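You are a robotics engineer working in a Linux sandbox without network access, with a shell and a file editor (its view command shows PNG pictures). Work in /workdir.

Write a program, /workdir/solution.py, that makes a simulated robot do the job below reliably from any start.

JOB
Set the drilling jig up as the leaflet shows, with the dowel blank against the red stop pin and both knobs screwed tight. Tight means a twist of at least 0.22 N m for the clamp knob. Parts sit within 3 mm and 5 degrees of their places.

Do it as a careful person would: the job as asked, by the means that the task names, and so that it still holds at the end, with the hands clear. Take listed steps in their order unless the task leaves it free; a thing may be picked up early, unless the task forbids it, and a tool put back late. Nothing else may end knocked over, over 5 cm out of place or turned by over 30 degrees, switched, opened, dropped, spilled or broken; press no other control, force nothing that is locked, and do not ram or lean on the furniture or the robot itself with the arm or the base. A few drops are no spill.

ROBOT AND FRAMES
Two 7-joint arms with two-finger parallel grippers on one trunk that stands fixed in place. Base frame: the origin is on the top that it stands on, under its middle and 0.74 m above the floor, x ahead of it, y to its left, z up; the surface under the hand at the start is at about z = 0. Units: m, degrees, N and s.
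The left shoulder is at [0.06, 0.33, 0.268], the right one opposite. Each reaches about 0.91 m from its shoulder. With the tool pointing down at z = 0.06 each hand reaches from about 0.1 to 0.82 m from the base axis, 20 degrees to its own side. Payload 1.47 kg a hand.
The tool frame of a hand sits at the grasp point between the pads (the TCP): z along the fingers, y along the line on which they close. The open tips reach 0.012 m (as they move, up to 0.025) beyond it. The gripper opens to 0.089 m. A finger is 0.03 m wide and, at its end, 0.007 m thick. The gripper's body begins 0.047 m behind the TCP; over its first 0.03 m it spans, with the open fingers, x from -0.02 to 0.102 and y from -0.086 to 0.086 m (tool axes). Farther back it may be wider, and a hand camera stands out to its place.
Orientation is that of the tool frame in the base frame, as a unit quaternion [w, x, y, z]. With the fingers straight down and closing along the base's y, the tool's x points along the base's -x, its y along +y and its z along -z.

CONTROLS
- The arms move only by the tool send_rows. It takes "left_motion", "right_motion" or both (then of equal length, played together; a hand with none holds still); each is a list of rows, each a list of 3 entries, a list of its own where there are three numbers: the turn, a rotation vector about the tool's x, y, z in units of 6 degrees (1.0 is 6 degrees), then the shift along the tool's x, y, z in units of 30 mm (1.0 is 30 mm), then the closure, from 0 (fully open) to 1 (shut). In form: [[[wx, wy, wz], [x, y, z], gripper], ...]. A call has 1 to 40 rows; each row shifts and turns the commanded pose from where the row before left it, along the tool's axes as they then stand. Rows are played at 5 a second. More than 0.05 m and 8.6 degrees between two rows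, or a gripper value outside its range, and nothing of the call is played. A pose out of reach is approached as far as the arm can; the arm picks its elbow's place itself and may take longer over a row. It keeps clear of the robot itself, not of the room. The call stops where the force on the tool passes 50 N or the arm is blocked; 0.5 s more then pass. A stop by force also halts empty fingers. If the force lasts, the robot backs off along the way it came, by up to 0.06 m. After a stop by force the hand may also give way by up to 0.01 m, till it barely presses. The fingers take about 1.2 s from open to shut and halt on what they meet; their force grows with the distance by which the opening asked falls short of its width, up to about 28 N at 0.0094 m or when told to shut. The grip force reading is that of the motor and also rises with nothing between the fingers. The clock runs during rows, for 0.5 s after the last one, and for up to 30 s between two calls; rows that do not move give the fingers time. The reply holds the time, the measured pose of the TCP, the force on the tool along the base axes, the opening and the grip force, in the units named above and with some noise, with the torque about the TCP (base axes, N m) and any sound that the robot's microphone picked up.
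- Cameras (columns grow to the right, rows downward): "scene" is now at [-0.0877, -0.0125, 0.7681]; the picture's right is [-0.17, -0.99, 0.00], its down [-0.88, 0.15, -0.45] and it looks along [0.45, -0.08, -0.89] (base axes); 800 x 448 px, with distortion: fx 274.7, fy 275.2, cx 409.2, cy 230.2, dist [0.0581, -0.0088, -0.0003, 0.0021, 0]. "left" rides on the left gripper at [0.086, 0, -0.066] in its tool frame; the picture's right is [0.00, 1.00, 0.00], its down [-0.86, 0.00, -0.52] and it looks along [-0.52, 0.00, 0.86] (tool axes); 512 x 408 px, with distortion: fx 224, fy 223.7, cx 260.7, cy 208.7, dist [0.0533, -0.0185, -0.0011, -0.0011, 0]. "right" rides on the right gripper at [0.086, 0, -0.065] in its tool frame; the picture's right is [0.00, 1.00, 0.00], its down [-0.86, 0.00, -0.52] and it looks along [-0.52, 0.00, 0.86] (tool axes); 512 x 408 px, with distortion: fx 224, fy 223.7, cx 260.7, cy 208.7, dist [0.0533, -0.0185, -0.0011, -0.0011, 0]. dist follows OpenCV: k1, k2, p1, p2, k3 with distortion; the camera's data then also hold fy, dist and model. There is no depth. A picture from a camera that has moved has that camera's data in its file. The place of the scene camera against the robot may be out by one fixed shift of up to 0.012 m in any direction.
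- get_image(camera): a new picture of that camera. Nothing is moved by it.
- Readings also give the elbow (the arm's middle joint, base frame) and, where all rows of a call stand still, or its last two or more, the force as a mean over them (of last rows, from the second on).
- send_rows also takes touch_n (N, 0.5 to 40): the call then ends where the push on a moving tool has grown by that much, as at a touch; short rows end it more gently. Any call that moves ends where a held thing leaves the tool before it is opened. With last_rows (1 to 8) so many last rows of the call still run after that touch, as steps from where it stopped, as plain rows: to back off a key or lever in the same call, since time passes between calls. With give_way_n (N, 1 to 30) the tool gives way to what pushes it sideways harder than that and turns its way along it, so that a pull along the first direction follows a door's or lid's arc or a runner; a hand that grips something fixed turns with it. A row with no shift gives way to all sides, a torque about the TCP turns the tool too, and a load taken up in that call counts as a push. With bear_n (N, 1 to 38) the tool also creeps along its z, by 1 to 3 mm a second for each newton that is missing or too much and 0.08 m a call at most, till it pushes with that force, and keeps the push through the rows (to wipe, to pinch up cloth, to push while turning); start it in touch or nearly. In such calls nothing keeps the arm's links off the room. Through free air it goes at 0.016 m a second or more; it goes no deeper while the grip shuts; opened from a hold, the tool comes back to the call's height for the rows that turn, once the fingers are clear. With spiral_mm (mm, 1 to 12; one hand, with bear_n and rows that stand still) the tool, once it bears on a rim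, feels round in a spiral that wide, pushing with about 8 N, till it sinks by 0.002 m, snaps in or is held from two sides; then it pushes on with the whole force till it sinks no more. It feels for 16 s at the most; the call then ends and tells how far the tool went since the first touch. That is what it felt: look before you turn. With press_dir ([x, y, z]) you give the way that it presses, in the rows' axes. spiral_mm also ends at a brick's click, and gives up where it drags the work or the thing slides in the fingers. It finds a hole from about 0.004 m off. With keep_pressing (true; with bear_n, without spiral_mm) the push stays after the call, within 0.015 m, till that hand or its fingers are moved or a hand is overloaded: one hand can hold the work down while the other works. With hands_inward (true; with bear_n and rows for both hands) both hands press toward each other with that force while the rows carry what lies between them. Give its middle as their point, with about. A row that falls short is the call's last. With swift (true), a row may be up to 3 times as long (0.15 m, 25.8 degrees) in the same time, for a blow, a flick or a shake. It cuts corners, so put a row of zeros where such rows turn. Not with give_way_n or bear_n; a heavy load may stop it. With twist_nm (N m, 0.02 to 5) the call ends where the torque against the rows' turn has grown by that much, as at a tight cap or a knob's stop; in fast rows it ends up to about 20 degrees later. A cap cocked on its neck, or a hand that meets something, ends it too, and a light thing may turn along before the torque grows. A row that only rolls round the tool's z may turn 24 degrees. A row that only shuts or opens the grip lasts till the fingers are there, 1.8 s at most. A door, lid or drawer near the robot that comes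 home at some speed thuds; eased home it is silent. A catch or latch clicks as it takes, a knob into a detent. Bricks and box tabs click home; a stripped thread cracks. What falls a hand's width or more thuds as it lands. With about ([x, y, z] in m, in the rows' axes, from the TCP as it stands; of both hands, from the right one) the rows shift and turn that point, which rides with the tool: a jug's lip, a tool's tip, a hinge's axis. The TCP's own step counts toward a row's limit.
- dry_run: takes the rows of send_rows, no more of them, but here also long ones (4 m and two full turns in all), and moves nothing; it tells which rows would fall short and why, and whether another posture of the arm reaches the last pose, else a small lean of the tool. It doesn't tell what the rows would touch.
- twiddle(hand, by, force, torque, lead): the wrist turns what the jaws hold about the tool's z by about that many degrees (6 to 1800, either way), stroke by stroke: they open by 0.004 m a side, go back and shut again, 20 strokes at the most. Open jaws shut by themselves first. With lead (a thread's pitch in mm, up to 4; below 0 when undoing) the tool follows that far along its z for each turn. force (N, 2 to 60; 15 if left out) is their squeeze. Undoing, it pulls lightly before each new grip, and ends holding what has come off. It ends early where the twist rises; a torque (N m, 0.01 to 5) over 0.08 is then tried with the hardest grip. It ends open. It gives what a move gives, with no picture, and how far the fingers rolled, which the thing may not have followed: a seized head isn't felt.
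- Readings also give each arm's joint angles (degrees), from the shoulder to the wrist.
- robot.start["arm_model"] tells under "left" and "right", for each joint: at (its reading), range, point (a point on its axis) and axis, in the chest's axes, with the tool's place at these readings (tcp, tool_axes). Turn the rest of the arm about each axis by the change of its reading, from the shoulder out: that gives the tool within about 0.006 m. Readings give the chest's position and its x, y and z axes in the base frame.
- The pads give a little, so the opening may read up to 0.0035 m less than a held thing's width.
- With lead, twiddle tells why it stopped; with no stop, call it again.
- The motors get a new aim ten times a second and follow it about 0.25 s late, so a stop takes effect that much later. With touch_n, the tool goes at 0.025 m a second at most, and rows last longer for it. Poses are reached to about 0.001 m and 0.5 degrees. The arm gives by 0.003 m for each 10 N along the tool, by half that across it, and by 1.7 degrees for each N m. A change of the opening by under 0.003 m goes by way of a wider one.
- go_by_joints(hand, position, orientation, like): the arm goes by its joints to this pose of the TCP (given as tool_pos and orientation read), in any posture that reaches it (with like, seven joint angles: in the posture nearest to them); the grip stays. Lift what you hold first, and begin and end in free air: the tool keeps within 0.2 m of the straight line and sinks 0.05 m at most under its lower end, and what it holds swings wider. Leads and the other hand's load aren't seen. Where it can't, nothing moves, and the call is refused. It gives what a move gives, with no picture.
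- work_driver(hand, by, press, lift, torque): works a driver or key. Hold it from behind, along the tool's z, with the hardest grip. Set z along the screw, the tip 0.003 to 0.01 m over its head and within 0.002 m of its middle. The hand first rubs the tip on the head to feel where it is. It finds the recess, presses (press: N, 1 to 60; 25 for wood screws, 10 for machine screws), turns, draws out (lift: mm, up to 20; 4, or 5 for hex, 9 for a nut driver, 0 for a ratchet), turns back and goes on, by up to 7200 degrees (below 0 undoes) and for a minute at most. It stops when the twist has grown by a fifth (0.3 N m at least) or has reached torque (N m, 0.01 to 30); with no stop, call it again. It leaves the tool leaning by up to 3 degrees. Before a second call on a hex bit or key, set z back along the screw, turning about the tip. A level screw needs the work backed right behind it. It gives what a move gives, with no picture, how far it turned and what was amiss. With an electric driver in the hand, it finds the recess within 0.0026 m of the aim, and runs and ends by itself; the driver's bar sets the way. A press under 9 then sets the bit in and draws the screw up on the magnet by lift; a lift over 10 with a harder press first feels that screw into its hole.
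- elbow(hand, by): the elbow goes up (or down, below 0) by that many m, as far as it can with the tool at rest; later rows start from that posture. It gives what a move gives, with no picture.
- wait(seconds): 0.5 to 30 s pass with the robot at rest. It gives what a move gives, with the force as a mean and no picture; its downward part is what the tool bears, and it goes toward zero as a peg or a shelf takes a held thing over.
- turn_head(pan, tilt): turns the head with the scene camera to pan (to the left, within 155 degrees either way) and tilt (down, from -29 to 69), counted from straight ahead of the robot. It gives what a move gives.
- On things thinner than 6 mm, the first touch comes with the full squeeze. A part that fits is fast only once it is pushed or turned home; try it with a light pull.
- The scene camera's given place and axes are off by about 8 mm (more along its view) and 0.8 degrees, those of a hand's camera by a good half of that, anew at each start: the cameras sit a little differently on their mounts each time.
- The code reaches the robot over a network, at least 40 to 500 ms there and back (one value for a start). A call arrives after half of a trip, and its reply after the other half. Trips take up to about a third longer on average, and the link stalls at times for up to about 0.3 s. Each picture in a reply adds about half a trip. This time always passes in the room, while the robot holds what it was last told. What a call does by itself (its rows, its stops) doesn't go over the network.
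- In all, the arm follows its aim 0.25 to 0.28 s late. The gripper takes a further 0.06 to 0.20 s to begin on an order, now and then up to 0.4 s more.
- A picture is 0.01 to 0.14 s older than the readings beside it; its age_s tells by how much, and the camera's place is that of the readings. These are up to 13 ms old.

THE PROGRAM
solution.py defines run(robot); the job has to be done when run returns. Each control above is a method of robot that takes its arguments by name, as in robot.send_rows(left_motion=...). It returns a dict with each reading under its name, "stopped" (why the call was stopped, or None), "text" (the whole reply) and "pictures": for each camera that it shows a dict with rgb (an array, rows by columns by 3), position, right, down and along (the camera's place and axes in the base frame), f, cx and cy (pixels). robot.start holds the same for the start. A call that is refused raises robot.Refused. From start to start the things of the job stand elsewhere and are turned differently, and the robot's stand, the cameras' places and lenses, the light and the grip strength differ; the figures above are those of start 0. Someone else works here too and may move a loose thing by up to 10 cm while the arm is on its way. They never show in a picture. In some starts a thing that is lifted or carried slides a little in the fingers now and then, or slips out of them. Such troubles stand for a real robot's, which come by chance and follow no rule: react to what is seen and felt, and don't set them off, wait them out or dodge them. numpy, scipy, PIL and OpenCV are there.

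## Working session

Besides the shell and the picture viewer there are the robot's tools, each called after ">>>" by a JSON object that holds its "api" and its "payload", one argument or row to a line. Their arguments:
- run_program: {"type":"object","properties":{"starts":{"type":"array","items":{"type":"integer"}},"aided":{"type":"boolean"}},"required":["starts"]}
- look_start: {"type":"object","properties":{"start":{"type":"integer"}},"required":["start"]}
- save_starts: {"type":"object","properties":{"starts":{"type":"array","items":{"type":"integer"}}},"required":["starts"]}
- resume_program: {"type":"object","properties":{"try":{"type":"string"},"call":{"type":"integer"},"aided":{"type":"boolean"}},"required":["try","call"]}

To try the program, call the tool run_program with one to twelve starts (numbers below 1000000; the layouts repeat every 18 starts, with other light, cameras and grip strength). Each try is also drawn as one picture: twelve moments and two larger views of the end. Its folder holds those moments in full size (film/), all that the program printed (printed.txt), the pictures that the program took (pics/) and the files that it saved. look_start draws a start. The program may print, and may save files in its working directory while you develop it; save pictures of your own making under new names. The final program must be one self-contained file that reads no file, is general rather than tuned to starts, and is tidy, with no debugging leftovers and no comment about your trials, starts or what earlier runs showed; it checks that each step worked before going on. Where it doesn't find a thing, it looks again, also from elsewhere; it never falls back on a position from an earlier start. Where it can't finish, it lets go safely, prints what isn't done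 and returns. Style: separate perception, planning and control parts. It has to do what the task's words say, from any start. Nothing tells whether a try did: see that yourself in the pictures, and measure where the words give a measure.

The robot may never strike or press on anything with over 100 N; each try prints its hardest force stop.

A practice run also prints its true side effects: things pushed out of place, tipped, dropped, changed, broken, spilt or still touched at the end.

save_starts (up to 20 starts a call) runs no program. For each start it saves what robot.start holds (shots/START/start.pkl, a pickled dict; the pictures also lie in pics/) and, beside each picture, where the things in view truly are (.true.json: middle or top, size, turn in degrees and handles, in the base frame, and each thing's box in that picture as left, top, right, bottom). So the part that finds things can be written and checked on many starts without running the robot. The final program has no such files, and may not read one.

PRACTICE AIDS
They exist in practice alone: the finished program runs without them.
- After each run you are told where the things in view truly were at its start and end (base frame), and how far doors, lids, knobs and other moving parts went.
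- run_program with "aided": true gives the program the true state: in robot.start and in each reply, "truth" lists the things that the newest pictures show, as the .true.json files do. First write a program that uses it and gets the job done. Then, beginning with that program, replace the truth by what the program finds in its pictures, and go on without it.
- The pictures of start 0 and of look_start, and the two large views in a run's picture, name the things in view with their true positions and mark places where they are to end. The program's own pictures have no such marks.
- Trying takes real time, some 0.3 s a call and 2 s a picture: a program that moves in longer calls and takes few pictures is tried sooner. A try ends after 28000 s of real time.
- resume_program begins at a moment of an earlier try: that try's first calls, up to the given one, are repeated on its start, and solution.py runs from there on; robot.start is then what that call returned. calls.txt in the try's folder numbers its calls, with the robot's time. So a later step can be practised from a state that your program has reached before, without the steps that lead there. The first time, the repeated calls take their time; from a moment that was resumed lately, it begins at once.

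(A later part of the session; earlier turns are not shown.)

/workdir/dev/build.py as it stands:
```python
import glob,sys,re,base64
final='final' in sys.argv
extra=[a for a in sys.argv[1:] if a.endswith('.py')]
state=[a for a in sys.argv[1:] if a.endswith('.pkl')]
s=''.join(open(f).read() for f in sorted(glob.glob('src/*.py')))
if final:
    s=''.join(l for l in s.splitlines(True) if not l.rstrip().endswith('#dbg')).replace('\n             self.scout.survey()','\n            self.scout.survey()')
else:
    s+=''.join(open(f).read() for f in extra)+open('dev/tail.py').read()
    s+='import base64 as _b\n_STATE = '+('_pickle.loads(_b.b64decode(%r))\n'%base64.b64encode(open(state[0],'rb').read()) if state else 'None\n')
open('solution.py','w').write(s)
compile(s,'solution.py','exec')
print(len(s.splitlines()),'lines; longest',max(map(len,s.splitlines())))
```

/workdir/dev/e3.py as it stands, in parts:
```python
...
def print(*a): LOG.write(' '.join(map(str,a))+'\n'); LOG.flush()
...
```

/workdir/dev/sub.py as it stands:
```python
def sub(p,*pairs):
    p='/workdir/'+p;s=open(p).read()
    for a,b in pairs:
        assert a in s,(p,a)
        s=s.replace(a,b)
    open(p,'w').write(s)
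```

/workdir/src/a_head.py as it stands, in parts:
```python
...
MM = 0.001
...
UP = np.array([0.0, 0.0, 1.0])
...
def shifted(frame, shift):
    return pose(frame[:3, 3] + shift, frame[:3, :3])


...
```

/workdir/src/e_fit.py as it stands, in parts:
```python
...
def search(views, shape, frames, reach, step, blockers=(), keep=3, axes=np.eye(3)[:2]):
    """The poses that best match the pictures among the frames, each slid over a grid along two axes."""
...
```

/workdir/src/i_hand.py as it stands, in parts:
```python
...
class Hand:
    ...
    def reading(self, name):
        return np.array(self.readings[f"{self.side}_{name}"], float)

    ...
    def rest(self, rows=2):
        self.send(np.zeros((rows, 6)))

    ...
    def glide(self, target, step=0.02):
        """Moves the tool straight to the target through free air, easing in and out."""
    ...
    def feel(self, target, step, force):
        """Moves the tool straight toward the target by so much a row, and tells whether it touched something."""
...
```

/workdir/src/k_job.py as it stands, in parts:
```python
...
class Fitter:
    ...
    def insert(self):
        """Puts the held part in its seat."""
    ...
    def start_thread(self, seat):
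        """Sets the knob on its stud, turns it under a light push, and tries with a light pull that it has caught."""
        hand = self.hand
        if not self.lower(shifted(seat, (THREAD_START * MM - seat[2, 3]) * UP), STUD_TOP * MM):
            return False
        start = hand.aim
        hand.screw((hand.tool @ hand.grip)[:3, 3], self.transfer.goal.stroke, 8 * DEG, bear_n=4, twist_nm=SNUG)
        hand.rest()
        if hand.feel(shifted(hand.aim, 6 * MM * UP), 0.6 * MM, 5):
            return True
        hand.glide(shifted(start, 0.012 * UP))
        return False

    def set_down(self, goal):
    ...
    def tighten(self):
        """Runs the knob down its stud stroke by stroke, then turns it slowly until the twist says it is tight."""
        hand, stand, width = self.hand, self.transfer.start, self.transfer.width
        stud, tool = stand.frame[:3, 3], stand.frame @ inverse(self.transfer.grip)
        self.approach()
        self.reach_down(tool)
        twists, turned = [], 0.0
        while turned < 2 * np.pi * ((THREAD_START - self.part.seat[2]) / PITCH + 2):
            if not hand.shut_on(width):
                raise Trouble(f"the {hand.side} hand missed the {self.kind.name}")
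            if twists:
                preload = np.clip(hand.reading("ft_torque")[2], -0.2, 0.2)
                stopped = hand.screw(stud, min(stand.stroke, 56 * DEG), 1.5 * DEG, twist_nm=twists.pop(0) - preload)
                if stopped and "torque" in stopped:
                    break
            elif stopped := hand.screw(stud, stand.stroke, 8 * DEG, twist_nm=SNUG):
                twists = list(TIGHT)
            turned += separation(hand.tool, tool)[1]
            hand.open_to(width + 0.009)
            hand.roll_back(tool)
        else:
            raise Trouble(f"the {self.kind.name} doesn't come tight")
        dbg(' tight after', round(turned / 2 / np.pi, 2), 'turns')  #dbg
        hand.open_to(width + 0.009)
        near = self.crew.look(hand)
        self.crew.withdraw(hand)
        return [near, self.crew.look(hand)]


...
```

```bash
cd /workdir && grep -E '^  #(34[3-9]|45[5-9]|46[01]) ' runs/014_start12/log.txt | cut -c1-200; grep -E '^  #(29[0-9]) ' runs/014_start12/log.txt | cut -c1-170
```

```text
  #343 send_ L t801 [232.0 16.4 118.2 | -90.0 0.1 179.8] gap34.2 F[-0.8 0.0 0.8] M[-0.04 -0.05 -0.05] J[56 -11 5 149 2 43 -30] n2 
  #344 send_ L t806 [232.2 16.1 117.7 | 150.3 -0.3 179.9] gap34.2 F[-0.4 -0.2 -0.7] M[-0.04 0.03 0.05] J[70 -11 -9 149 -2 43 -147] n16 {twist_nm: 0.12} row 16: the torque grew by the amount asked
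  #345 send_ L t807 [232.2 16.0 117.8 | 150.3 -0.3 179.9] gap42.9 F[-0.3 -0.2 -1.2] M[-0.03 -0.02 0.0] J[70 -11 -9 149 -2 43 -147] n2 
  #346 send_ L t810 [232.0 15.9 117.4 | -89.8 0.1 179.6] gap42.9 F[-0.1 -0.4 -0.5] M[0.0 -0.01 0.02] J[56 -11 5 149 2 43 -30] n8 
  #347 send_ L t811 [231.9 15.9 117.4 | -89.8 0.1 179.6] gap33.9 F[-0.8 1.3 1.1] M[0.02 0.0 0.0] J[56 -11 5 149 2 43 -30] n2 
  #348 send_ L t820 [231.7 16.1 116.9 | -123.7 -0.1 179.8] gap32.9 F[-0.5 1.3 0.4] M[-0.11 0.0 -0.2] J[59 -11 2 149 1 42 -63] n39 {twist_nm: np.float64(0.4)} row 25: the torque grew by the amount aske
  #349 send_ L t822 [231.7 16.1 116.9 | -123.0 -0.1 179.8] gap43.0 F[-0.2 -0.7 0.9] M[0.02 0.01 0.02] J[59 -11 2 149 1 42 -63] n2 
  #455 send_ R t1084 [337.9 16.3 118.7 | 30.1 -0.2 179.7] gap32.7 F[-1.5 2.0 0.3] M[0.06 0.06 0.0] J[27 4 24 132 -3 44 24] n2 
  #456 send_ R t1085 [337.9 16.4 118.7 | 25.7 -0.2 179.8] gap32.7 F[-0.1 1.1 0.2] M[0.02 0.08 -0.1] J[27 4 24 132 -3 44 28] n16 {twist_nm: 0.12} row 2: the torque grew by the amount asked
  #457 send_ R t1086 [337.9 16.4 118.6 | 25.7 -0.2 179.8] gap43.4 F[0.4 0.0 0.9] M[0.02 -0.01 0.0] J[27 4 24 132 -3 44 28] n2 
  #458 send_ R t1088 [337.9 16.4 118.6 | 29.9 -0.2 179.8] gap43.4 F[1.0 -1.1 -0.3] M[0.0 -0.01 0.01] J[27 4 24 132 -3 44 24] n3 
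  #459 send_ R t1089 [338.0 16.4 118.7 | 29.9 -0.2 179.8] gap33.1 F[1.1 -1.0 0.5] M[0.03 -0.04 -0.04] J[27 4 24 132 -3 44 24] n2 
  #460 send_ R t1096 [338.3 16.4 118.7 | 8.9 0.0 179.8] gap33.0 F[0.7 0.4 0.4] M[0.05 0.05 -0.4] J[28 5 24 131 -3 44 44] n39 {twist_nm: np.float64(0.44)} row 16: the torque grew by the amount asked
  #461 send_ R t1097 [338.3 16.5 118.7 | 9.6 0.0 179.8] gap43.2 F[-0.1 0.2 0.3] M[0.01 0.02 0.01] J[28 5 24 131 -3 44 44] n2 
  #290 send_ L t661 [231.9 16.2 118.2 | -89.9 0.2 179.9] gap33.9 F[-0.3 0.2 0.1] M[-0.02 0.03 0.0] J[56 -11 5 149 1 43 -30] n2 
  #291 send_ L t666 [231.9 16.4 117.9 | 150.0 0.2 179.9] gap33.9 F[0.6 -2.0 -2.6] M[-0.01 0.0 -0.06] J[71 -12 -10 149 -3 42 -146] n16 {twist_nm: 0.12}
  #292 send_ L t668 [232.1 15.8 118.7 | 150.0 0.1 179.9] gap43.6 F[-0.5 -0.3 0.7] M[-0.01 0.0 -0.01] J[71 -12 -10 149 -3 42 -146] n2 
  #293 send_ L t671 [232.3 16.3 118.5 | -90.1 0.2 179.8] gap43.6 F[0.5 -0.2 0.9] M[0.01 0.01 0.0] J[56 -11 5 149 2 43 -30] n8 
  #294 send_ L t672 [232.0 16.5 118.9 | -90.1 0.2 179.8] gap33.4 F[-0.4 -0.3 1.8] M[-0.02 0.0 0.0] J[56 -11 5 149 2 43 -30] n2 
  #295 send_ L t676 [232.0 16.2 118.4 | 149.7 0.2 179.7] gap33.4 F[2.6 -0.7 -0.3] M[0.09 -0.06 0.01] J[71 -12 -9 149 -3 42 -146] n16 {twist_nm: 0.12}
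  #296 send_ L t678 [231.9 16.6 118.9 | 150.0 -0.1 -179.9] gap42.4 F[0.0 0.2 -0.6] M[-0.02 0.01 -0.01] J[71 -12 -10 149 -3 43 -147] n2 
  #297 send_ L t681 [231.5 16.5 118.6 | -90.0 0.0 179.8] gap42.4 F[0.5 -0.3 0.2] M[-0.03 0.0 -0.01] J[59 -12 2 149 1 42 -29] n8 
  #298 send_ L t683 [232.0 16.6 118.8 | -90.0 -0.2 180.0] gap33.7 F[2.0 0.4 1.3] M[0.01 -0.02 0.01] J[59 -12 2 149 1 42 -29] n2 
  #299 send_ L t687 [232.4 16.1 118.5 | 150.2 -0.1 179.9] gap33.7 F[0.4 -0.3 0.1] M[-0.03 0.04 0.01] J[70 -12 -9 149 -3 43 -147] n16 {twist_nm: 0.12}
```

View /workdir/runs/014_start12/film.png

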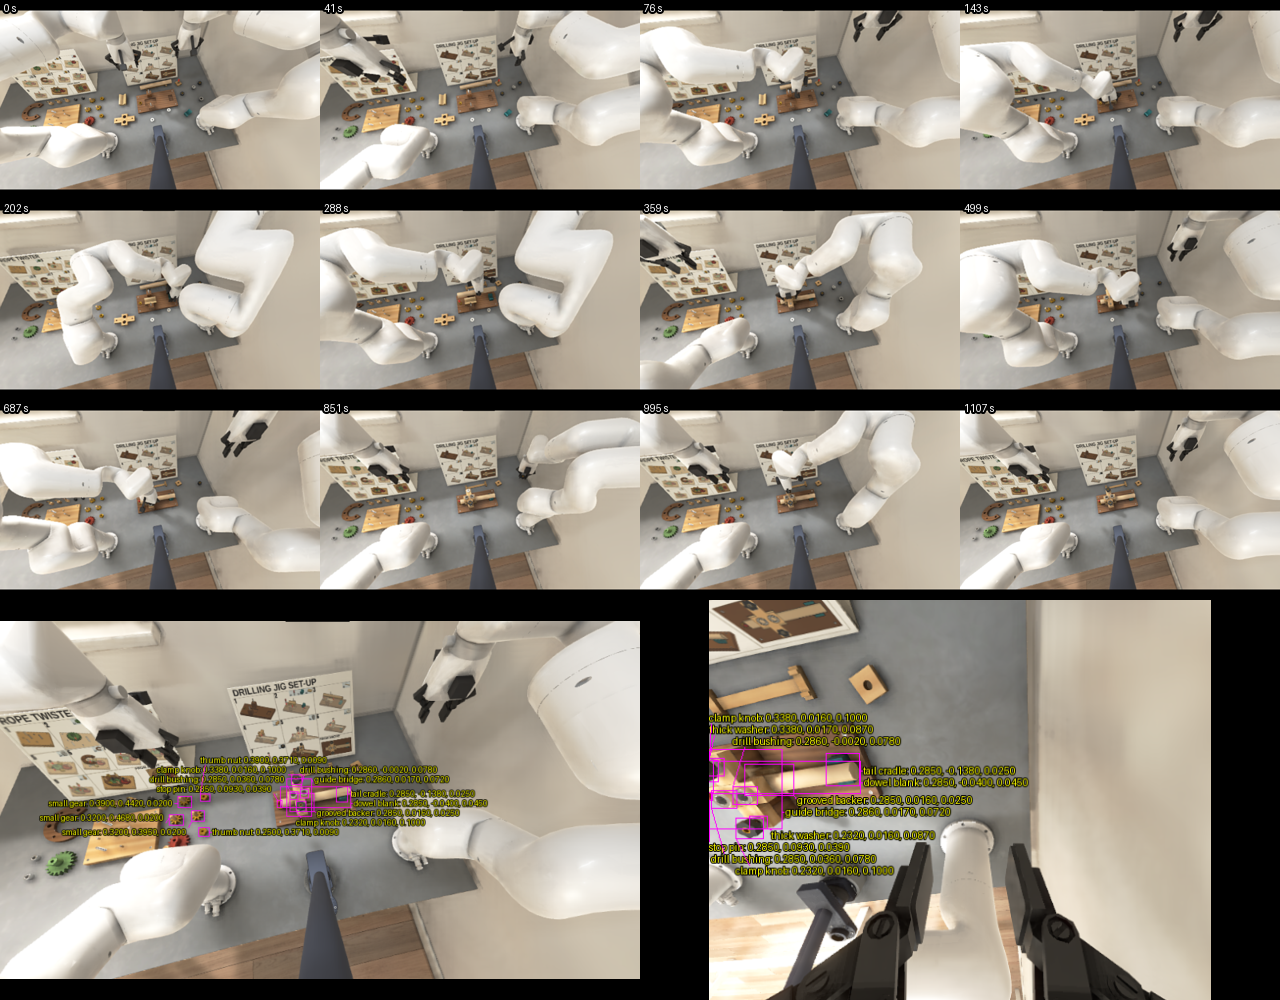

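```bash
cd /workdir && python3 - <<'E'
import sys;sys.path.insert(0,'/workdir/dev')
from sub import sub
sub('src/k_job.py',("""        hand.rest()
        if hand.feel(shifted(hand.aim, 6 * MM * UP), 0.6 * MM, 5):
            return True
        hand.glide(shifted(start, 0.012 * UP))
        return False
""","""        turned = hand.aim
        hand.glide(shifted(turned, 3.5 * MM * UP))
        caught = hand.reading("wrist_force")[2] < -3
        hand.glide(turned if caught else shifted(start, 0.012 * UP))
        return caught
"""),
("""            if twists:
                preload = np.clip(hand.reading("ft_torque")[2], -0.2, 0.2)
""","""            if twists:
                preload = float(np.clip(hand.reading("ft_torque")[2], -0.2, 0.2))
"""))
E
python3 dev/build.py; cat > dev/brief.py <<'E'
import sys,re,glob
# one short block per try: troubles, weak scores, large misfits
for p in sorted(sum((glob.glob('runs/'+a+'*') for a in sys.argv[1:]),[])):
    L=open(p+'/log.txt').read().split('\n');out=[];cur='';n=''
    for l in L:
        if l.startswith('=='): cur=l[3:].strip()
        m=re.match(r'\s+#(\d+)',l)
        if m: n=m[1]
        if l.startswith('!!') or 'Traceback' in l or 'Error' in l: out.append(f'[{cur} #{n}] '+l[:110])
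        if 'REFUSED' in l: out.append(f'[#{n}] refused')
        if m and re.search('out of reach|blocked|force on the tool|thud|crack|click|sound|left the tool',l): out.append(f'[{cur} #{n}] '+re.sub(r'.*J\[[^\]]*\]','',l)[:130])
        if l.startswith(' placed'):
            v=[float(x) for x in re.search(r'\[(.*?)\]',l)[1].replace('|','').split()]
            if float(l.split()[-1])<0.47 or max(map(abs,v[:3]))>1.9: out.append(f'[#{n}]'+l)
        if l.startswith(' seen') and float(l.split()[-1])<0.47: out.append(f'[{cur} #{n}] seen '+l.split()[-1])
        if l.startswith(' tight'): out.append(l.strip())
    print(p[5:],L[-2] if len(L)>1 else '',sum('spiral' in l for l in L),'spirals');[print('   ',o) for o in out]
E
```

```text
2098 lines; longest 268
```

>>> {"api": "run_program", "payload": {
  "starts": [100,101,103,105,108,112,113,115]
}}

```text
start 100: the program ran to its end; ended at 1278 s after 579 calls; force stops 0; side effects: none; picture: runs/015_start100/film.png
truly, at the start (base frame, m): grooved backer middle [0.409, 0.256, 0.015], turned -74.0 degrees; tail cradle middle [0.228, -0.232, 0.015], turned 144.0 degrees; stop pin middle [0.456, -0.286, 0.033], turned -122.0 degrees; dowel blank middle [0.468, -0.002, 0.028], turned -91.0 degrees; guide bridge middle [0.188, 0.194, 0.011], turned -43.0 degrees; drill bushing middle [0.199, 0.044, 0.016], turned -107.0 degrees; thick washer middle [0.33, -0.275, 0.004], turned 108.0 degrees; drill bushing middle [0.387, -0.263, 0.016], turned 15.0 degrees; thick washer middle [0.214, -0.086, 0.004], turned 155.0 degrees; clamp knob middle [0.446, -0.422, 0.009], turned -71.0 degrees; clamp knob middle [0.52, -0.38, 0.009], turned -123.0 degrees; single dowel rest middle [0.468, -0.002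, 0.009], turned -91.0 degrees; drilling jig leaflet middle [0.617, -0.032, 0.133], turned -90.0 degrees; pin stand middle [0.456, -0.286, 0.008], turned -122.0 degrees; thumb nut middle [0.44, 0.372, 0.009], turned -90.0 degrees; thumb nut middle [0.3, 0.372, 0.009], turned -90.0 degrees
truly, at the end (base frame, m): grooved backer middle [0.335, 0.017, 0.025], turned 90.0 degrees; tail cradle middle [0.335, -0.137, 0.025], turned 90.0 degrees; stop pin middle [0.335, 0.093, 0.039], turned -78.0 degrees; dowel blank middle [0.335, -0.04, 0.044], turned -90.0 degrees; guide bridge middle [0.334, 0.017, 0.072], turned -90.0 degrees; drill bushing middle [0.199, 0.044, 0.016], turned -107.0 degrees; thick washer middle [0.33, -0.275, 0.004], turned 108.0 degrees; drill bushing middle [0.334, 0.036, 0.078], turned 65.0 degrees; thick washer middle [0.214, -0.086, 0.004], turned 155.0 degrees; clamp knob middle [0.446, -0.422, 0.009], turned -71.0 degrees; clamp knob middle [0.52, -0.38, 0.009], turned -123.0 degrees; thumb nut middle [0.3, 0.372, 0.009], turned -90.0 degrees; small gear middle [0.37, 0.396, 0.02], turned -70.0 degrees; crank gear middle [0.276, 0.453, 0.032], turned 170.0 degrees; thumb nut middle [0.44, 0.372, 0.009], turned -90.0 degrees; small gear middle [0.37, 0.468, 0.02], turned -90.0 degrees
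the left hand missed the backer; trying again
the left hand fell short of its place; trying again
the drill bushing doesn't show in its seat; trying again
the drill bushing isn't where it was; trying again
no hand can take the drill bushing to its place; trying again
the drill bushing is nowhere to be seen; trying again
the drill bushing is nowhere to be seen; trying again
the drill bushing is nowhere to be seen; trying again
the drill bushing is nowhere to be seen; trying again
the drill bushing is nowhere to be seen; trying again
the drill bushing is nowhere to be seen; trying again
the drill bushing is nowhere to be seen; trying again
Giving up: too many tries came to nothing.
Not done: drill bushing, drill bushing, washer, washer, clamp knob, clamp knob.

start 101: the program ran to its end; ended at 29 s after 10 calls; force stops 0; side effects: none; picture: runs/015_start101/film.png
truly, at the start (base frame, m): grooved backer middle [0.436, 0.205, 0.015], turned 59.0 degrees; tail cradle middle [0.2, -0.013, 0.015], turned -166.0 degrees; stop pin middle [0.359, -0.265, 0.033], turned -103.0 degrees; dowel blank middle [0.467, -0.01, 0.028], turned -89.0 degrees; guide bridge middle [0.284, 0.21, 0.011], turned 59.0 degrees; drill bushing middle [0.289, -0.226, 0.016], turned -127.0 degrees; thick washer middle [0.184, -0.105, 0.004], turned -139.0 degrees; drill bushing middle [0.21, -0.196, 0.016], turned 133.0 degrees; thick washer middle [0.488, -0.217, 0.004], turned -80.0 degrees; clamp knob middle [0.315, -0.358, 0.009], turned 148.0 degrees; clamp knob middle [0.549, -0.338, 0.009], turned 71.0 degrees; single dowel rest middle [0.467, -0.01, 0.009], turned -89.0 degrees; pin stand middle [0.359, -0.265, 0.008], turned -103.0 degrees; drilling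 jig leaflet middle [0.617, -0.032, 0.133], turned -90.0 degrees; thumb nut middle [0.44, 0.372, 0.009], turned -90.0 degrees; thumb nut middle [0.3, 0.372, 0.009], turned -90.0 degrees
truly, at the end (base frame, m): grooved backer middle [0.436, 0.205, 0.015], turned 59.0 degrees; tail cradle middle [0.2, -0.013, 0.015], turned -166.0 degrees; stop pin middle [0.359, -0.265, 0.033], turned -103.0 degrees; dowel blank middle [0.467, -0.01, 0.028], turned -89.0 degrees; guide bridge middle [0.284, 0.21, 0.011], turned 59.0 degrees; drill bushing middle [0.289, -0.226, 0.016], turned -127.0 degrees; thick washer middle [0.184, -0.105, 0.004], turned -139.0 degrees; drill bushing middle [0.21, -0.196, 0.016], turned 133.0 degrees; thick washer middle [0.488, -0.217, 0.004], turned -80.0 degrees; clamp knob middle [0.315, -0.358, 0.009], turned 148.0 degrees; clamp knob middle [0.549, -0.338, 0.009], turned 71.0 degrees; thumb nut middle [0.3, 0.372, 0.009], turned -90.0 degrees
Giving up: there is no free way for the right arm.
Not done: backer, tail cradle, stop pin, dowel blank, guide bridge, drill bushing, drill bushing, washer, washer, clamp knob, clamp knob.

start 103: the program ran to its end; ended at 1611 s after 866 calls; force stops 0; side effects: none; picture: runs/015_start103/film.png
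truly, at the start (base frame, m): grooved backer middle [0.436, -0.032, 0.015], turned -81.0 degrees; tail cradle middle [0.272, -0.69, 0.015], turned 170.0 degrees; stop pin middle [0.356, -0.564, 0.033], turned -104.0 degrees; dowel blank middle [0.356, -0.341, 0.028], turned -89.0 degrees; guide bridge middle [0.146, -0.052, 0.011], turned 102.0 degrees; drill bushing middle [0.108, -0.476, 0.016], turned 162.0 degrees; thick washer middle [0.046, -0.584, 0.004], turned -168.0 degrees; drill bushing middle [0.106, -0.229, 0.016], turned -18.0 degrees; thick washer middle [0.365, -0.657, 0.004], turned 82.0 degrees; clamp knob middle [0.214, -0.616, 0.009], turned -128.0 degrees; clamp knob middle [0.382, -0.723, 0.009], turned 151.0 degrees; thumb nut middle [0.34, 0.072, 0.009], turned -90.0 degrees; small gear middle [0.34, 0.143, 0.02], turned -50.0 degrees; small gear middle [0.27, 0.096, 0.02], turned -70.0 degrees; axle cap middle [0.375, 0.212, 0.008], turned -90.0 degrees; small gear middle [0.27, 0.168, 0.02], turned -90.0 degrees
truly, at the end (base frame, m): grooved backer middle [0.235, -0.283, 0.025], turned -90.0 degrees; tail cradle middle [0.235, -0.437, 0.025], turned -90.0 degrees; stop pin middle [0.235, -0.207, 0.039], turned 113.0 degrees; dowel blank middle [0.235, -0.34, 0.045], turned 90.0 degrees; guide bridge middle [0.183, -0.155, 0.022], turned 86.0 degrees; drill bushing middle [0.108, -0.476, 0.016], turned 162.0 degrees; thick washer middle [0.046, -0.584, 0.004], turned -168.0 degrees; drill bushing middle [0.106, -0.229, 0.016], turned -18.0 degrees; thick washer middle [0.365, -0.657, 0.004], turned 82.0 degrees; clamp knob middle [0.214, -0.616, 0.009], turned -128.0 degrees; clamp knob middle [0.382, -0.723, 0.009], turned 151.0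 degrees; rope twister leaflet middle [0.517, 0.328, 0.133], turned -90.0 degrees; drilling jig leaflet middle [0.509, -0.338, 0.133], turned -89.0 degrees; small gear middle [0.27, 0.168, 0.02], turned -90.0 degrees; axle cap middle [0.375, 0.264, 0.008], turned -90.0 degrees; axle cap middle [0.375, 0.212, 0.008], turned -90.0 degrees
the guide bridge slipped out of the left hand; trying again
the guide bridge is nowhere to be seen; trying again
the guide bridge is nowhere to be seen; trying again
the guide bridge is nowhere to be seen; trying again
the guide bridge is nowhere to be seen; trying again
the guide bridge is nowhere to be seen; trying again
the guide bridge is nowhere to be seen; trying again
the guide bridge is nowhere to be seen; trying again
the guide bridge is nowhere to be seen; trying again
the guide bridge is nowhere to be seen; trying again
the guide bridge is nowhere to be seen; trying again
the guide bridge is nowhere to be seen; trying again
Giving up: too many tries came to nothing.
Not done: guide bridge, drill bushing, drill bushing, washer, washer, clamp knob, clamp knob.

start 105: the program ran to its end; ended at 1586 s after 735 calls; force stops 0; side effects: none; picture: runs/015_start105/film.png
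truly, at the start (base frame, m): grooved backer middle [0.521, 0.225, 0.015], turned -80.0 degrees; tail cradle middle [0.524, -0.416, 0.015], turned 157.0 degrees; stop pin middle [0.475, -0.281, 0.033], turned -82.0 degrees; dowel blank middle [0.464, -0.093, 0.028], turned -95.0 degrees; guide bridge middle [0.386, 0.196, 0.011], turned 173.0 degrees; drill bushing middle [0.189, 0.0, 0.016], turned -78.0 degrees; thick washer middle [0.182, -0.204, 0.004], turned -121.0 degrees; drill bushing middle [0.196, -0.147, 0.016], turned -142.0 degrees; thick washer middle [0.312, -0.294, 0.004], turned -88.0 degrees; clamp knob middle [0.238, -0.381, 0.009], turned -115.0 degrees; clamp knob middle [0.395, -0.289, 0.009], turned -128.0 degrees; single dowel rest middle [0.464, -0.093, 0.009], turned -95.0 degrees; drilling jig leaflet middle [0.617, -0.082, 0.133], turned -90.0 degrees; thumb nut middle [0.44, 0.321, 0.009], turned -90.0 degrees; thumb nut middle [0.3, 0.321, 0.009], turned -90.0 degrees; pin stand middle [0.475, -0.281, 0.008], turned -82.0 degrees
truly, at the end (base frame, m): grooved backer middle [0.335, -0.033, 0.025], turned -90.0 degrees; tail cradle middle [0.335, -0.187, 0.025], turned -90.0 degrees; stop pin middle [0.335, 0.043, 0.039], turned -36.0 degrees; dowel blank middle [0.335, -0.09, 0.044], turned -90.0 degrees; guide bridge middle [0.335, -0.034, 0.072], turned 90.0 degrees; drill bushing middle [0.335, -0.015, 0.078], turned -63.0 degrees; thick washer middle [0.182, -0.204, 0.004], turned -121.0 degrees; drill bushing middle [0.196, -0.147, 0.016], turned -142.0 degrees; thick washer middle [0.312, -0.294, 0.004], turned -88.0 degrees; clamp knob middle [0.238, -0.381, 0.009], turned -115.0 degrees; clamp knob middle [0.395,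 -0.289, 0.009], turned -128.0 degrees; pin stand middle [0.475, -0.281, 0.008], turned -82.0 degrees; thumb nut middle [0.3, 0.321, 0.009], turned -90.0 degrees; small gear middle [0.37, 0.345, 0.02], turned -70.0 degrees
the drill bushing doesn't show in its seat; trying again
the drill bushing is nowhere to be seen; trying again
the drill bushing is nowhere to be seen; trying again
the drill bushing is nowhere to be seen; trying again
the drill bushing is nowhere to be seen; trying again
the drill bushing is nowhere to be seen; trying again
the drill bushing is nowhere to be seen; trying again
the drill bushing is nowhere to be seen; trying again
the drill bushing is nowhere to be seen; trying again
the drill bushing is nowhere to be seen; trying again
the drill bushing is nowhere to be seen; trying again
the drill bushing is nowhere to be seen; trying again
Giving up: too many tries came to nothing.
Not done: drill bushing, drill bushing, washer, washer, clamp knob, clamp knob.

start 108: the program ran to its end; ended at 1303 s after 640 calls; force stops 0; side effects: none; picture: runs/015_start108/film.png
truly, at the start (base frame, m): grooved backer middle [0.433, 0.155, 0.015], turned -115.0 degrees; tail cradle middle [0.165, -0.227, 0.015], turned -18.0 degrees; stop pin middle [0.374, -0.29, 0.033], turned -76.0 degrees; dowel blank middle [0.46, -0.083, 0.028], turned -86.0 degrees; guide bridge middle [0.202, 0.164, 0.011], turned 138.0 degrees; drill bushing middle [0.274, -0.253, 0.016], turned -91.0 degrees; thick washer middle [0.373, -0.42, 0.004], turned 119.0 degrees; drill bushing middle [0.287, -0.358, 0.016], turned -66.0 degrees; thick washer middle [0.11, -0.22, 0.004], turned 28.0 degrees; clamp knob middle [0.459, -0.424, 0.009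], turned 98.0 degrees; clamp knob middle [0.469, -0.332, 0.009], turned -157.0 degrees; drilling jig leaflet middle [0.606, -0.083, 0.133], turned -90.0 degrees; single dowel rest middle [0.46, -0.083, 0.009], turned -86.0 degrees; pin stand middle [0.374, -0.29, 0.008], turned -76.0 degrees
truly, at the end (base frame, m): grooved backer middle [0.335, -0.034, 0.025], turned -90.0 degrees; tail cradle middle [0.335, -0.188, 0.025], turned -90.0 degrees; stop pin middle [0.335, 0.043, 0.039], turned -32.0 degrees; dowel blank middle [0.335, -0.09, 0.045], turned -90.0 degrees; guide bridge middle [0.336, -0.034, 0.072], turned 90.0 degrees; drill bushing middle [0.274, -0.253, 0.016], turned -91.0 degrees; thick washer middle [0.373, -0.42, 0.004], turned 119.0 degrees; drill bushing middle [0.336, -0.015, 0.078], turned -6.0 degrees; thick washer middle [0.11, -0.22, 0.004], turned 28.0 degrees; clamp knob middle [0.459, -0.424, 0.009], turned 98.0 degrees; clamp knob middle [0.469, -0.332, 0.009], turned -157.0 degrees; pin stand middle [0.373, -0.29, 0.008], turned -76.0 degrees; thumb nut middle [0.3, 0.321, 0.009], turned -90.0 degrees; small gear middle [0.37, 0.345, 0.02], turned -70.0 degrees
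the drill bushing doesn't show in its seat; trying again
no hand can take the drill bushing to its place; trying again
the drill bushing is nowhere to be seen; trying again
the drill bushing is nowhere to be seen; trying again
the drill bushing is nowhere to be seen; trying again
the drill bushing is nowhere to be seen; trying again
the drill bushing is nowhere to be seen; trying again
the drill bushing is nowhere to be seen; trying again
the drill bushing is nowhere to be seen; trying again
the drill bushing is nowhere to be seen; trying again
the drill bushing is nowhere to be seen; trying again
Giving up: too many tries came to nothing.
Not done: drill bushing, drill bushing, washer, washer, clamp knob, clamp knob.

start 112: the program ran to its end; ended at 378 s after 172 calls; force stops 0; side effects: none; picture: runs/015_start112/film.png
truly, at the start (base frame, m): grooved backer middle [0.169, 0.009, 0.015], turned 134.0 degrees; tail cradle middle [0.197, -0.138, 0.015], turned -101.0 degrees; stop pin middle [0.382, -0.22, 0.033], turned -80.0 degrees; dowel blank middle [0.455, -0.064, 0.028], turned -92.0 degrees; guide bridge middle [0.275, 0.238, 0.011], turned 37.0 degrees; drill bushing middle [0.569, -0.293, 0.016], turned -102.0 degrees; thick washer middle [0.311, -0.237, 0.004], turned 32.0 degrees; drill bushing middle [0.179, -0.22, 0.016], turned 7.0 degrees; thick washer middle [0.23, -0.393, 0.004], turned -86.0 degrees; clamp knob middle [0.392, -0.426, 0.009], turned -77.0 degrees; clamp knob middle [0.504, -0.309, 0.009], turned -58.0 degrees; drilling jig leaflet middle [0.613, -0.034, 0.133], turned -90.0 degrees; pin stand middle [0.382, -0.22, 0.008], turned -80.0 degrees; single dowel rest middle [0.455, -0.064, 0.009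], turned -92.0 degrees
truly, at the end (base frame, m): grooved backer middle [0.335, 0.017, 0.025], turned 90.0 degrees; tail cradle middle [0.335, -0.137, 0.025], turned -90.0 degrees; stop pin middle [0.335, 0.093, 0.039], turned -65.0 degrees; dowel blank middle [0.455, -0.064, 0.028], turned -92.0 degrees; guide bridge middle [0.275, 0.238, 0.011], turned 37.0 degrees; drill bushing middle [0.569, -0.293, 0.016], turned -102.0 degrees; thick washer middle [0.311, -0.237, 0.004], turned 32.0 degrees; drill bushing middle [0.179, -0.22, 0.016], turned 7.0 degrees; thick washer middle [0.23, -0.393, 0.004], turned -86.0 degrees; clamp knob middle [0.392, -0.426, 0.009], turned -77.0 degrees; clamp knob middle [0.504, -0.309, 0.009], turned -58.0 degrees; thumb nut middle [0.3, 0.372, 0.009], turned -90.0 degrees; small gear middle [0.37, 0.396, 0.02], turned -70.0 degrees; crank gear middle [0.276, 0.453, 0.032], turned 170.0 degrees
the left hand missed the tail cradle; trying again
no hand can take the dowel blank to its place; trying again
no hand can take the dowel blank to its place; trying again
no hand can take the dowel blank to its place; trying again
no hand can take the dowel blank to its place; trying again
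no hand can take the dowel blank to its place; trying again
no hand can take the dowel blank to its place; trying again
Giving up: too many tries came to nothing.
Not done: dowel blank, guide bridge, drill bushing, drill bushing, washer, washer, clamp knob, clamp knob.

start 113: the program ran to its end; ended at 1410 s after 697 calls; force stops 0; side effects: none; picture: runs/015_start113/film.png
truly, at the start (base frame, m): grooved backer middle [0.416, 0.16, 0.015], turned -74.0 degrees; stop pin middle [0.459, -0.267, 0.033], turned -99.0 degrees; dowel blank middle [0.467, -0.04, 0.028], turned -80.0 degrees; guide bridge middle [0.236, 0.143, 0.011], turned -151.0 degrees; drill bushing middle [0.231, -0.29, 0.016], turned -128.0 degrees; thick washer middle [0.226, -0.143, 0.004], turned 13.0 degrees; drill bushing middle [0.519, -0.456, 0.016], turned -163.0 degrees; clamp knob middle [0.369, -0.436, 0.009], turned 2.0 degrees; clamp knob middle [0.325, -0.35, 0.009], turned 62.0 degrees; drilling jig leaflet middle [0.617, -0.132, 0.133], turned -90.0 degrees; pin stand middle [0.459, -0.267, 0.008], turned -99.0 degrees; single dowel rest middle [0.467, -0.04, 0.009], turned -80.0 degrees; thumb nut middle [0.44, 0.272, 0.009], turned -90.0 degrees; small gear middle [0.37, 0.296, 0.02], turned -70.0 degrees
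truly, at the end (base frame, m): grooved backer middle [0.335, -0.083, 0.025], turned -90.0 degrees; tail cradle middle [0.335, -0.237, 0.025], turned -90.0 degrees; stop pin middle [0.335, -0.007, 0.039], turned -55.0 degrees; dowel blank middle [0.335, -0.14, 0.045], turned -90.0 degrees; guide bridge middle [0.334, -0.083, 0.072], turned -90.0 degrees; drill bushing middle [0.334, -0.064, 0.078], turned -111.0 degrees; thick washer middle [0.226, -0.143, 0.004], turned 13.0 degrees; drill bushing middle [0.519, -0.456, 0.016], turned -163.0 degrees; thick washer middle [0.225, -0.381, 0.004], turned -148.0 degrees; clamp knob middle [0.369, -0.436, 0.009], turned 2.0 degrees; clamp knob middle [0.325, -0.35, 0.009], turned 62.0 degrees; thumb nut middle [0.3, 0.272, 0.009], turned -90.0 degrees; small gear middle [0.37, 0.296, 0.02], turned -70.0 degrees; crank gear middle [0.276, 0.353, 0.032], turned 170.0 degrees
the left hand fell short of its place; trying again
the drill bushing doesn't show in its seat; trying again
the drill bushing is nowhere to be seen; trying again
the drill bushing is nowhere to be seen; trying again
the drill bushing is nowhere to be seen; trying again
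the drill bushing is nowhere to be seen; trying again
the drill bushing is nowhere to be seen; trying again
the drill bushing is nowhere to be seen; trying again
the drill bushing is nowhere to be seen; trying again
the drill bushing is nowhere to be seen; trying again
the drill bushing is nowhere to be seen; trying again
no hand can take the drill bushing to its place; trying again
Giving up: too many tries came to nothing.
Not done: drill bushing, drill bushing, washer, washer, clamp knob, clamp knob.

start 115: the program ran to its end; ended at 1323 s after 645 calls; force stops 0; side effects: none; picture: runs/015_start115/film.png
truly, at the start (base frame, m): grooved backer middle [0.43, 0.168, 0.015], turned 72.0 degrees; tail cradle middle [0.308, -0.311, 0.015], turned -64.0 degrees; stop pin middle [0.441, -0.401, 0.033], turned -77.0 degrees; dowel blank middle [0.45, -0.153, 0.028], turned -88.0 degrees; guide bridge middle [0.239, 0.151, 0.011], turned -157.0 degrees; drill bushing middle [0.566, -0.428, 0.016], turned -91.0 degrees; thick washer middle [0.207, -0.31, 0.004], turned 98.0 degrees; thick washer middle [0.184, -0.242, 0.004], turned -53.0 degrees; clamp knob middle [0.214, -0.422, 0.009], turned -16.0 degrees; clamp knob middle [0.318, -0.4, 0.009], turned -152.0 degrees; pin stand middle [0.441, -0.401, 0.008], turned -77.0 degrees; single dowel rest middle [0.45, -0.153, 0.009], turned -88.0 degrees; drilling jig leaflet middle [0.617, -0.132, 0.133], turned -90.0 degrees
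truly, at the end (base frame, m): grooved backer middle [0.335, -0.083, 0.025], turned 90.0 degrees; tail cradle middle [0.335, -0.237, 0.025], turned -90.0 degrees; stop pin middle [0.335, -0.007, 0.039], turned -17.0 degrees; dowel blank middle [0.335, -0.14, 0.044], turned -90.0 degrees; guide bridge middle [0.336, -0.083, 0.072], turned 90.0 degrees; drill bushing middle [0.566, -0.428, 0.016], turned -91.0 degrees; thick washer middle [0.207, -0.31, 0.004], turned 98.0 degrees; drill bushing middle [0.336, -0.065, 0.078], turned 107.0 degrees; thick washer middle [0.184, -0.242, 0.004], turned -53.0 degrees; clamp knob middle [0.214, -0.422, 0.009], turned -16.0 degrees; clamp knob middle [0.318, -0.4, 0.009], turned -152.0 degrees; thumb nut middle [0.3, 0.271, 0.009], turned -90.0 degrees; small gear middle [0.37, 0.295, 0.02], turned -70.0 degrees; crank gear middle [0.276, 0.353, 0.032], turned 170.0 degrees
the drill bushing doesn't show in its seat; trying again
no hand can take the drill bushing to its place; trying again
the drill bushing is nowhere to be seen; trying again
the drill bushing is nowhere to be seen; trying again
the drill bushing is nowhere to be seen; trying again
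the drill bushing is nowhere to be seen; trying again
the drill bushing is nowhere to be seen; trying again
the drill bushing is nowhere to be seen; trying again
the drill bushing is nowhere to be seen; trying again
the drill bushing is nowhere to be seen; trying again
the drill bushing is nowhere to be seen; trying again
Giving up: too many tries came to nothing.
Not done: drill bushing, drill bushing, washer, washer, clamp knob, clamp knob.
```

```bash
cd /workdir && python3 dev/brief.py 015 | grep -v 'nowhere to be' | uniq | cut -c1-200; cat runs/015_start101/log.txt | cut -c1-200 | tail -14
```

```text
015_start100 real s 2713 cpu 823 5 spirals
    [54 backer #61] !! the left hand missed the backer
    [69 backer #86] !! the left hand fell short of its place
    [#205] placed drill bushing [-0.7 0.7 0.9 | 0.0 -0.1 -0.0] 0.2
    [175 drill bushing #205] !! the drill bushing doesn't show in its seat
    [#212] placed drill bushing [-0.4 -0.5 -1.5 | -0.0 -0.5 0.2] 0.24
    [212 drill bushing #216] seen 0.09
    [212 drill bushing #216] !! the drill bushing isn't where it was
    [#223] placed drill bushing [-0.6 -0.4 -0.5 | 0.0 -0.8 -0.1] 0.24
    [223 drill bushing #223] !! no hand can take the drill bushing to its place
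015_start101 real s 38 cpu 13 0 spirals
015_start103 real s 2600 cpu 662 1 spirals
    [#98] refused
    [#100] refused
    [#101] refused
    [#102] refused
    [#103] refused
    [#105] refused
    [#128] refused
    [#155] refused
    [#157] refused
    [#158] refused
    [#159] refused
    [#160] refused
    [#162] refused
    [#163] refused
    [#164] refused
    [#165] refused
    [178 guide bridge #192] !! the guide bridge slipped out of the left hand
    [178 guide bridge #193]  n5  row 2: the held thing left the tool
    [#202] placed guide bridge [-2.4 -2.4 0.0 | -0.2 -0.6 -0.7] 0.04
015_start105 real s 3267 cpu 1116 1 spirals
    [#174] placed drill bushing [0.2 0.1 0.2 | 0.0 0.4 0.2] 0.19
    [155 drill bushing #174] !! the drill bushing doesn't show in its seat
    [#181] placed drill bushing [0.1 0.3 -0.8 | 0.0 0.2 -0.1] 0.24
015_start108 real s 3079 cpu 964 2 spirals
    [74 tail cradle #80] seen 0.45
    [#177] placed drill bushing [0.1 1.1 -0.0 | -0.0 0.1 -0.6] 0.2
    [156 drill bushing #177] !! the drill bushing doesn't show in its seat
    [#184] placed drill bushing [0.4 1.1 -0.4 | 0.0 -0.6 -0.7] 0.23
    [184 drill bushing #184] !! no hand can take the drill bushing to its place
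    [#190] placed drill bushing [-0.3 1.2 -0.2 | 0.0 -0.1 -0.6] 0.24
015_start112 real s 573 cpu 137 2 spirals
    [73 tail cradle #81] !! the left hand missed the tail cradle
    [132 dowel blank #132] !! no hand can take the dowel blank to its place
    [139 dowel blank #139] !! no hand can take the dowel blank to its place
    [145 dowel blank #145] !! no hand can take the dowel blank to its place
    [151 dowel blank #151] !! no hand can take the dowel blank to its place
    [157 dowel blank #157] !! no hand can take the dowel blank to its place
    [163 dowel blank #163] !! no hand can take the dowel blank to its place
015_start113 real s 3139 cpu 1011 2 spirals
    [54 backer #71] !! the left hand fell short of its place
    [#186] placed drill bushing [0.0 -0.7 0.8 | -0.0 0.1 0.1] 0.21
    [161 drill bushing #186] !! the drill bushing doesn't show in its seat
    [#193] placed drill bushing [-0.5 -1.0 -0.2 | -0.0 -0.1 0.2] 0.24
    [694 drill bushing #694] !! no hand can take the drill bushing to its place
015_start115 real s 3045 cpu 973 3 spirals
    [70 tail cradle #75] seen 0.41
    [#169] refused
    [#181] placed drill bushing [-1.0 0.7 0.4 | -0.0 0.0 -0.4] 0.21
    [157 drill bushing #181] !! the drill bushing doesn't show in its seat
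    [#188] placed drill bushing [-0.0 0.3 -0.6 | 0.0 -0.4 -0.2] 0.23
    [188 drill bushing #188] !! no hand can take the drill bushing to its place
   base [330.8 -29.7 0.0 | -89.8 0.0 0.0] 0.72
   leaflets ['[530.0 640.0 ', '[522.0 -32.0 '] [np.float64(0.82), np.float64(0.71)]
   wall [-474.]
 go left [219.9 271.9 440.0 | -20.0 -0.0 180.0] [ 20. -52.   0. 121.   0. 111.  -0.] route 1
  #4 go_by L cpu4 t9 [323.8 194.5 383.2 | -100.2 -1.7 179.5] gap88.8 F[0.8 0.4 -0.3] M[0.02 -0.01 0.02] J[34 -34 -5 122 -1 92 -71] 
  #5 go_by L t11 [219.6 272.3 440.4 | -20.0 -0.1 -179.8] gap88.8 F[-0.4 -0.1 -0.9] M[-0.01 0.01 0.0] J[20 -52 0 120 0 111 0] 
  #6 send_ L t12 [219.8 272.1 440.1 | -20.1 0.0 -179.8] gap88.8 F[-0.7 0.0 0.1] M[-0.02 0.0 -0.01] J[20 -52 0 120 0 111 0] n2 
 go right [442.9 -29.7 300.0 | 0.0 0.0 180.0] [ 38.   1.  -0. 103.   0.  75.  38.] route None
 go right [227.6 -359.5 440.0 | -10.0 0.0 180.0] [-10. -52.  -0. 121.  -0. 111.   0.] route 3
  #7 go_by R cpu8 t22 [380.3 -317.2 366.1 | 150.3 5.6 177.8] gap88.8 F[-0.4 -1.7 0.0] M[0.01 -0.03 -0.04] J[6 -35 -2 127 -2 82 -146] 
  #8 go_by R t24 [365.2 -157.0 209.7 | 143.1 -2.9 -176.4] gap88.8 F[-0.2 0.1 -0.1] M[0.01 -0.01 -0.06] J[9 -19 19 138 8 66 -121] 
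  #9 go_by R t27 [227.2 -359.5 440.3 | -10.1 0.1 179.9] gap88.8 F[-0.2 -0.6 -0.3] M[0.03 -0.02 0.0] J[-10 -52 0 120 0 111 0] 
  #10 send_ R t28 [228.0 -359.2 439.7 | -10.0 0.2 179.9] gap88.8 F[0.2 0.5 -0.3] M[0.01 -0.02 0.0] J[-10 -51 0 120 0 111 0] n2 
real s 38 cpu 13
```

```bash
cd /workdir && c() { sed 's/ M\[[^]]*\]//' | cut -c1-190; }; echo 100; sed -n '/^== 69/,/^!!/p' runs/015_start100/log.txt | grep -v option | tail -5 | c; echo 113; sed -n '/^== 54/,/^!!/p' runs/015_start113/log.txt | grep -v option | tail -6 | c; echo 112;  grep 'found dowel\|leaflets\|joint' runs/015_start112/log.txt | c; sed -n '/^== 132/,/^== 145/p' runs/015_start112/log.txt | grep -v '#' | c; echo 103; sed -n '/^== 178/,/^== 2[1-9]/p' runs/015_start103/log.txt | grep -v option | head -28 | tail -22 | c
```

```text
100
   at [ 0.5 -0.3 -0.5] entry 7.8
  #84 send_ L t198 [334.0 17.1 33.0 | 179.9 0.7 -179.7] gap88.8 F[0.6 -0.1 0.1] J[42 11 7 141 -4 27 -129] n2 
  #85 get_i L 
  #86 send_ L t202 [331.1 22.6 132.9 | 179.4 -0.1 179.8] gap88.8 F[0.0 0.3 -0.3] J[40 -3 9 138 1 46 -132] n18 
!! the left hand fell short of its place
113
  #592 go_by L t1172 [343.2 -108.7 170.3 | -110.0 -0.1 -179.9] gap88.7 F[0.8 -0.6 0.2] J[54 13 4 110 -1 56 -52] 
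  #593 send_ L t1173 [343.1 -108.7 170.2 | -109.8 -0.1 -179.9] gap88.7 F[0.1 -0.6 -0.6] J[54 13 4 111 -1 56 -52] n2 
  #594 get_i L 
 spot drill bushing [43.9 30.0 -0.0 | -0.0 0.0 0.0] 0.35 5 [517.8 -451.9 30.3 | 180.0 0.0 180.0] 0.41 19
 spot drill bushing
!! the drill bushing is nowhere to be seen
112
   leaflets ['[526.0 -32.0 ', '[522.0 604.0 '] [np.float64(0.72), np.float64(0.67)]
   joint [-0.33 -0.07 -0.42] [-0.02  0.06  0.  ] [335.1 -29.9 0.0 | -90.0 0.0 0.0] [0.71, 0.68, 0.75, 0.72, 0.63, 0.53, 0.73]
   joint [-0.68 -0.05  0.25] [-0.01  0.1  -0.01] [335.1 -29.9 0.0 | -90.0 0.0 0.0] [0.71, 0.68, 0.65, 0.7, 0.76, 0.69]
   leaflets ['[518.0 -24.0 ', '[318.0 364.0 '] [np.float64(0.81), np.float64(0.42)]
 found dowel blank [455.2 -64.9 12.0 | 88.4 -0.0 -0.0] 0.84 [454.5 -87.7 12.0 | 88.4 0.0 -0.0] 0.68 [455.9 -35.1 12.0 | 88.3 0.0 -0.0] 0.64
== 132 dowel blank
   option right 0 0 True 1.7 0.8
   option right 180 0 True 1.8 0.6
   option left 0 0 True 0.6 0.6
   option left 180 0 True 0.6 1.4
   option right 0 0 True 1.6 0.8
   option right 180 0 True 1.6 0.5
   option left 0 0 True 0.6 0.7
   option left 180 0 True 0.7 1.5
   option right 0 0 True 4.5 2.5
   option right 180 0 True 4.6 2.4
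   option left 0 0 True 0.9 0.5
   option left 180 0 True 0.9 1.2
   option right 0 0 True 1.6 1.0
   option right 180 0 True 1.6 0.7
   option left 0 0 True 2.1 0.9
   option left 180 0 True 2.9 1.5
   option right 0 0 True 2.8 1.2
   option right 180 0 True 1.7 0.9
   option left 0 0 True 4.2 2.6
   option left 180 0 True 4.3 3.3
!! no hand can take the dowel blank to its place
== 132 dowel blank
 go left [405.8 5.6 200.0 | -55.0 -0.0 180.0] [ 43.   3.  -0. 119.   0.  59. -12.] route 1
 go left [369.5 -72.4 200.0 | 5.0 0.0 180.0] [ 52.   9.   0. 111.  -0.  60.  57.] route 1
 spot dowel blank [455.7 -57.9 0.0 | 88.5 -0.0 -0.0] 0.69 91 [455.1 -65.2 12.0 | 88.4 0.0 -0.0] 0.81 119
== 139 dowel blank
   option right 0 0 True 1.7 0.8
   option right 180 0 True 1.8 0.6
   option left 0 0 True 0.9 0.6
   option left 180 0 True 0.9 1.4
   option right 0 0 True 1.6 0.8
   option right 180 0 True 1.6 0.5
   option left 0 0 True 1.1 0.7
   option left 180 0 True 1.1 1.5
   option right 0 0 True 4.5 2.5
   option right 180 0 True 4.6 2.4
   option left 0 0 True 0.6 0.5
   option left 180 0 True 0.6 1.2
   option right 0 0 True 1.6 1.0
   option right 180 0 True 1.6 0.7
   option left 0 0 True 2.6 0.9
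   option left 180 0 True 3.3 1.5
   option right 0 0 True 2.8 1.2
   option right 180 0 True 1.7 0.9
   option left 0 0 True 4.7 2.6
   option left 180 0 True 4.8 2.6
!! no hand can take the dowel blank to its place
== 139 dowel blank
 go left [405.8 5.2 200.0 | -55.0 -0.0 180.0] [ 43.   3.   0. 119.  -0.  59. -12.] route 1
 go left [369.4 -72.7 200.0 | 5.0 0.0 180.0] [ 52.   9.  -0. 111.   0.  60.  57.] route 1
 spot dowel blank [456.0 -58.2 0.0 | 88.4 -0.0 -0.0] 0.66 85 [455.0 -65.5 12.0 | 88.4 0.0 -0.0] 0.82 122
== 145 dowel blank
103
  #183 send_ R t322 [305.9 -374.0 440.3 | -10.1 -0.1 -180.0] gap39.5 F[0.1 -0.9 -0.1] J[-10 -38 0 115 0 104 0] n2 
 go left [146.1 -52.6 97.0 | 12.2 -0.0 -180.0] [ 77.  -2.   0. 144.   0.  39.  90.] route 1
  #184 go_by L t324 [305.5 49.7 277.3 | -4.2 -0.1 -179.8] gap89.0 F[-0.6 -0.2 0.0] J[50 -20 -1 129 0 71 45] 
  #185 go_by L t326 [145.8 -52.5 97.3 | 12.2 0.0 180.0] gap89.0 F[-0.3 0.6 0.2] J[72 -2 5 144 0 39 89] 
  #186 send_ L t327 [146.2 -52.5 97.4 | 12.2 0.0 179.9] gap89.0 F[-0.4 0.8 -0.4] J[72 -2 5 144 0 39 89] n2 
  #187 get_i L 
 seen [145.7 -52.1 0.0 | -77.7 0.0 -0.0] [-0.5 -0.3 -0.0 | 0.1 -0.0 -0.0] 0.9
  #188 send_ L t328 [146.2 -52.5 97.4 | 12.2 0.0 179.9] gap89.0 F[-0.3 0.5 0.2] J[72 -2 5 144 0 39 89] n4 
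  #189 send_ L t333 [145.0 -51.4 18.6 | 12.2 0.0 180.0] gap89.0 F[-0.7 -0.1 -0.2] J[72 10 6 146 -2 24 91] n21 {touch_n: 5}
  #190 send_ L t335 [145.2 -51.8 18.7 | 12.2 0.0 180.0] gap80.1 F[0.2 -0.4 0.3] J[72 10 6 145 -2 24 91] n2 
  #191 send_ L t338 [145.6 -52.4 97.3 | 12.2 0.0 179.9] gap80.1 F[0.2 0.2 -0.7] J[71 -2 7 144 0 39 89] n14 
 go left [235.1 -283.6 141.0 | -0.0 0.0 180.0] [74. 37.  0. 79. -0. 64. 74.] route 1
  #192 go_by L t340 [189.5 -185.8 131.4 | 6.2 1.2 179.8] gap64.6 F[-0.3 0.2 0.3] J[73 18 3 111 0 52 82] 
!! the guide bridge slipped out of the left hand
  #193 send_ L t340 [189.2 -185.3 131.4 | 6.3 1.0 179.8] gap64.6 F[-0.2 -0.4 -0.4] J[73 18 3 111 0 51 82] n5  row 2: the held thing left the tool
== 193 guide bridge
 go right [309.0 -308.5 440.0 | 5.0 0.0 -180.0] [ 25. -39. -10. 114.  -7. 104.  10.] route 1
  #194 go_by R t342 [309.1 -308.6 440.5 | 5.2 -0.1 179.8] gap39.5 F[0.9 -0.5 0.3] J[23 -39 -10 114 -6 104 9] 
  #195 send_ R t344 [309.2 -308.9 440.5 | 5.0 -0.1 179.8] gap39.5 F[0.4 -0.5 -1.2] J[23 -39 -10 114 -6 104 9] n2 
  #196 send_ L t345 [189.3 -185.4 131.7 | 6.3 1.0 179.8] gap88.8 F[-0.7 -0.5 -0.1] J[73 18 3 111 0 51 82] n2 
 go left [198.1 -173.9 200.0 | -125.9 -0.0 -180.0] [ 75.  11.   0. 108.  -0.  61. -51.] route 1
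  #197 go_by L t348 [198.0 -174.0 200.6 | -125.9 -0.1 179.9] gap88.8 F[0.2 -0.5 -0.2] J[69 11 6 108 -1 61 -50] 
```

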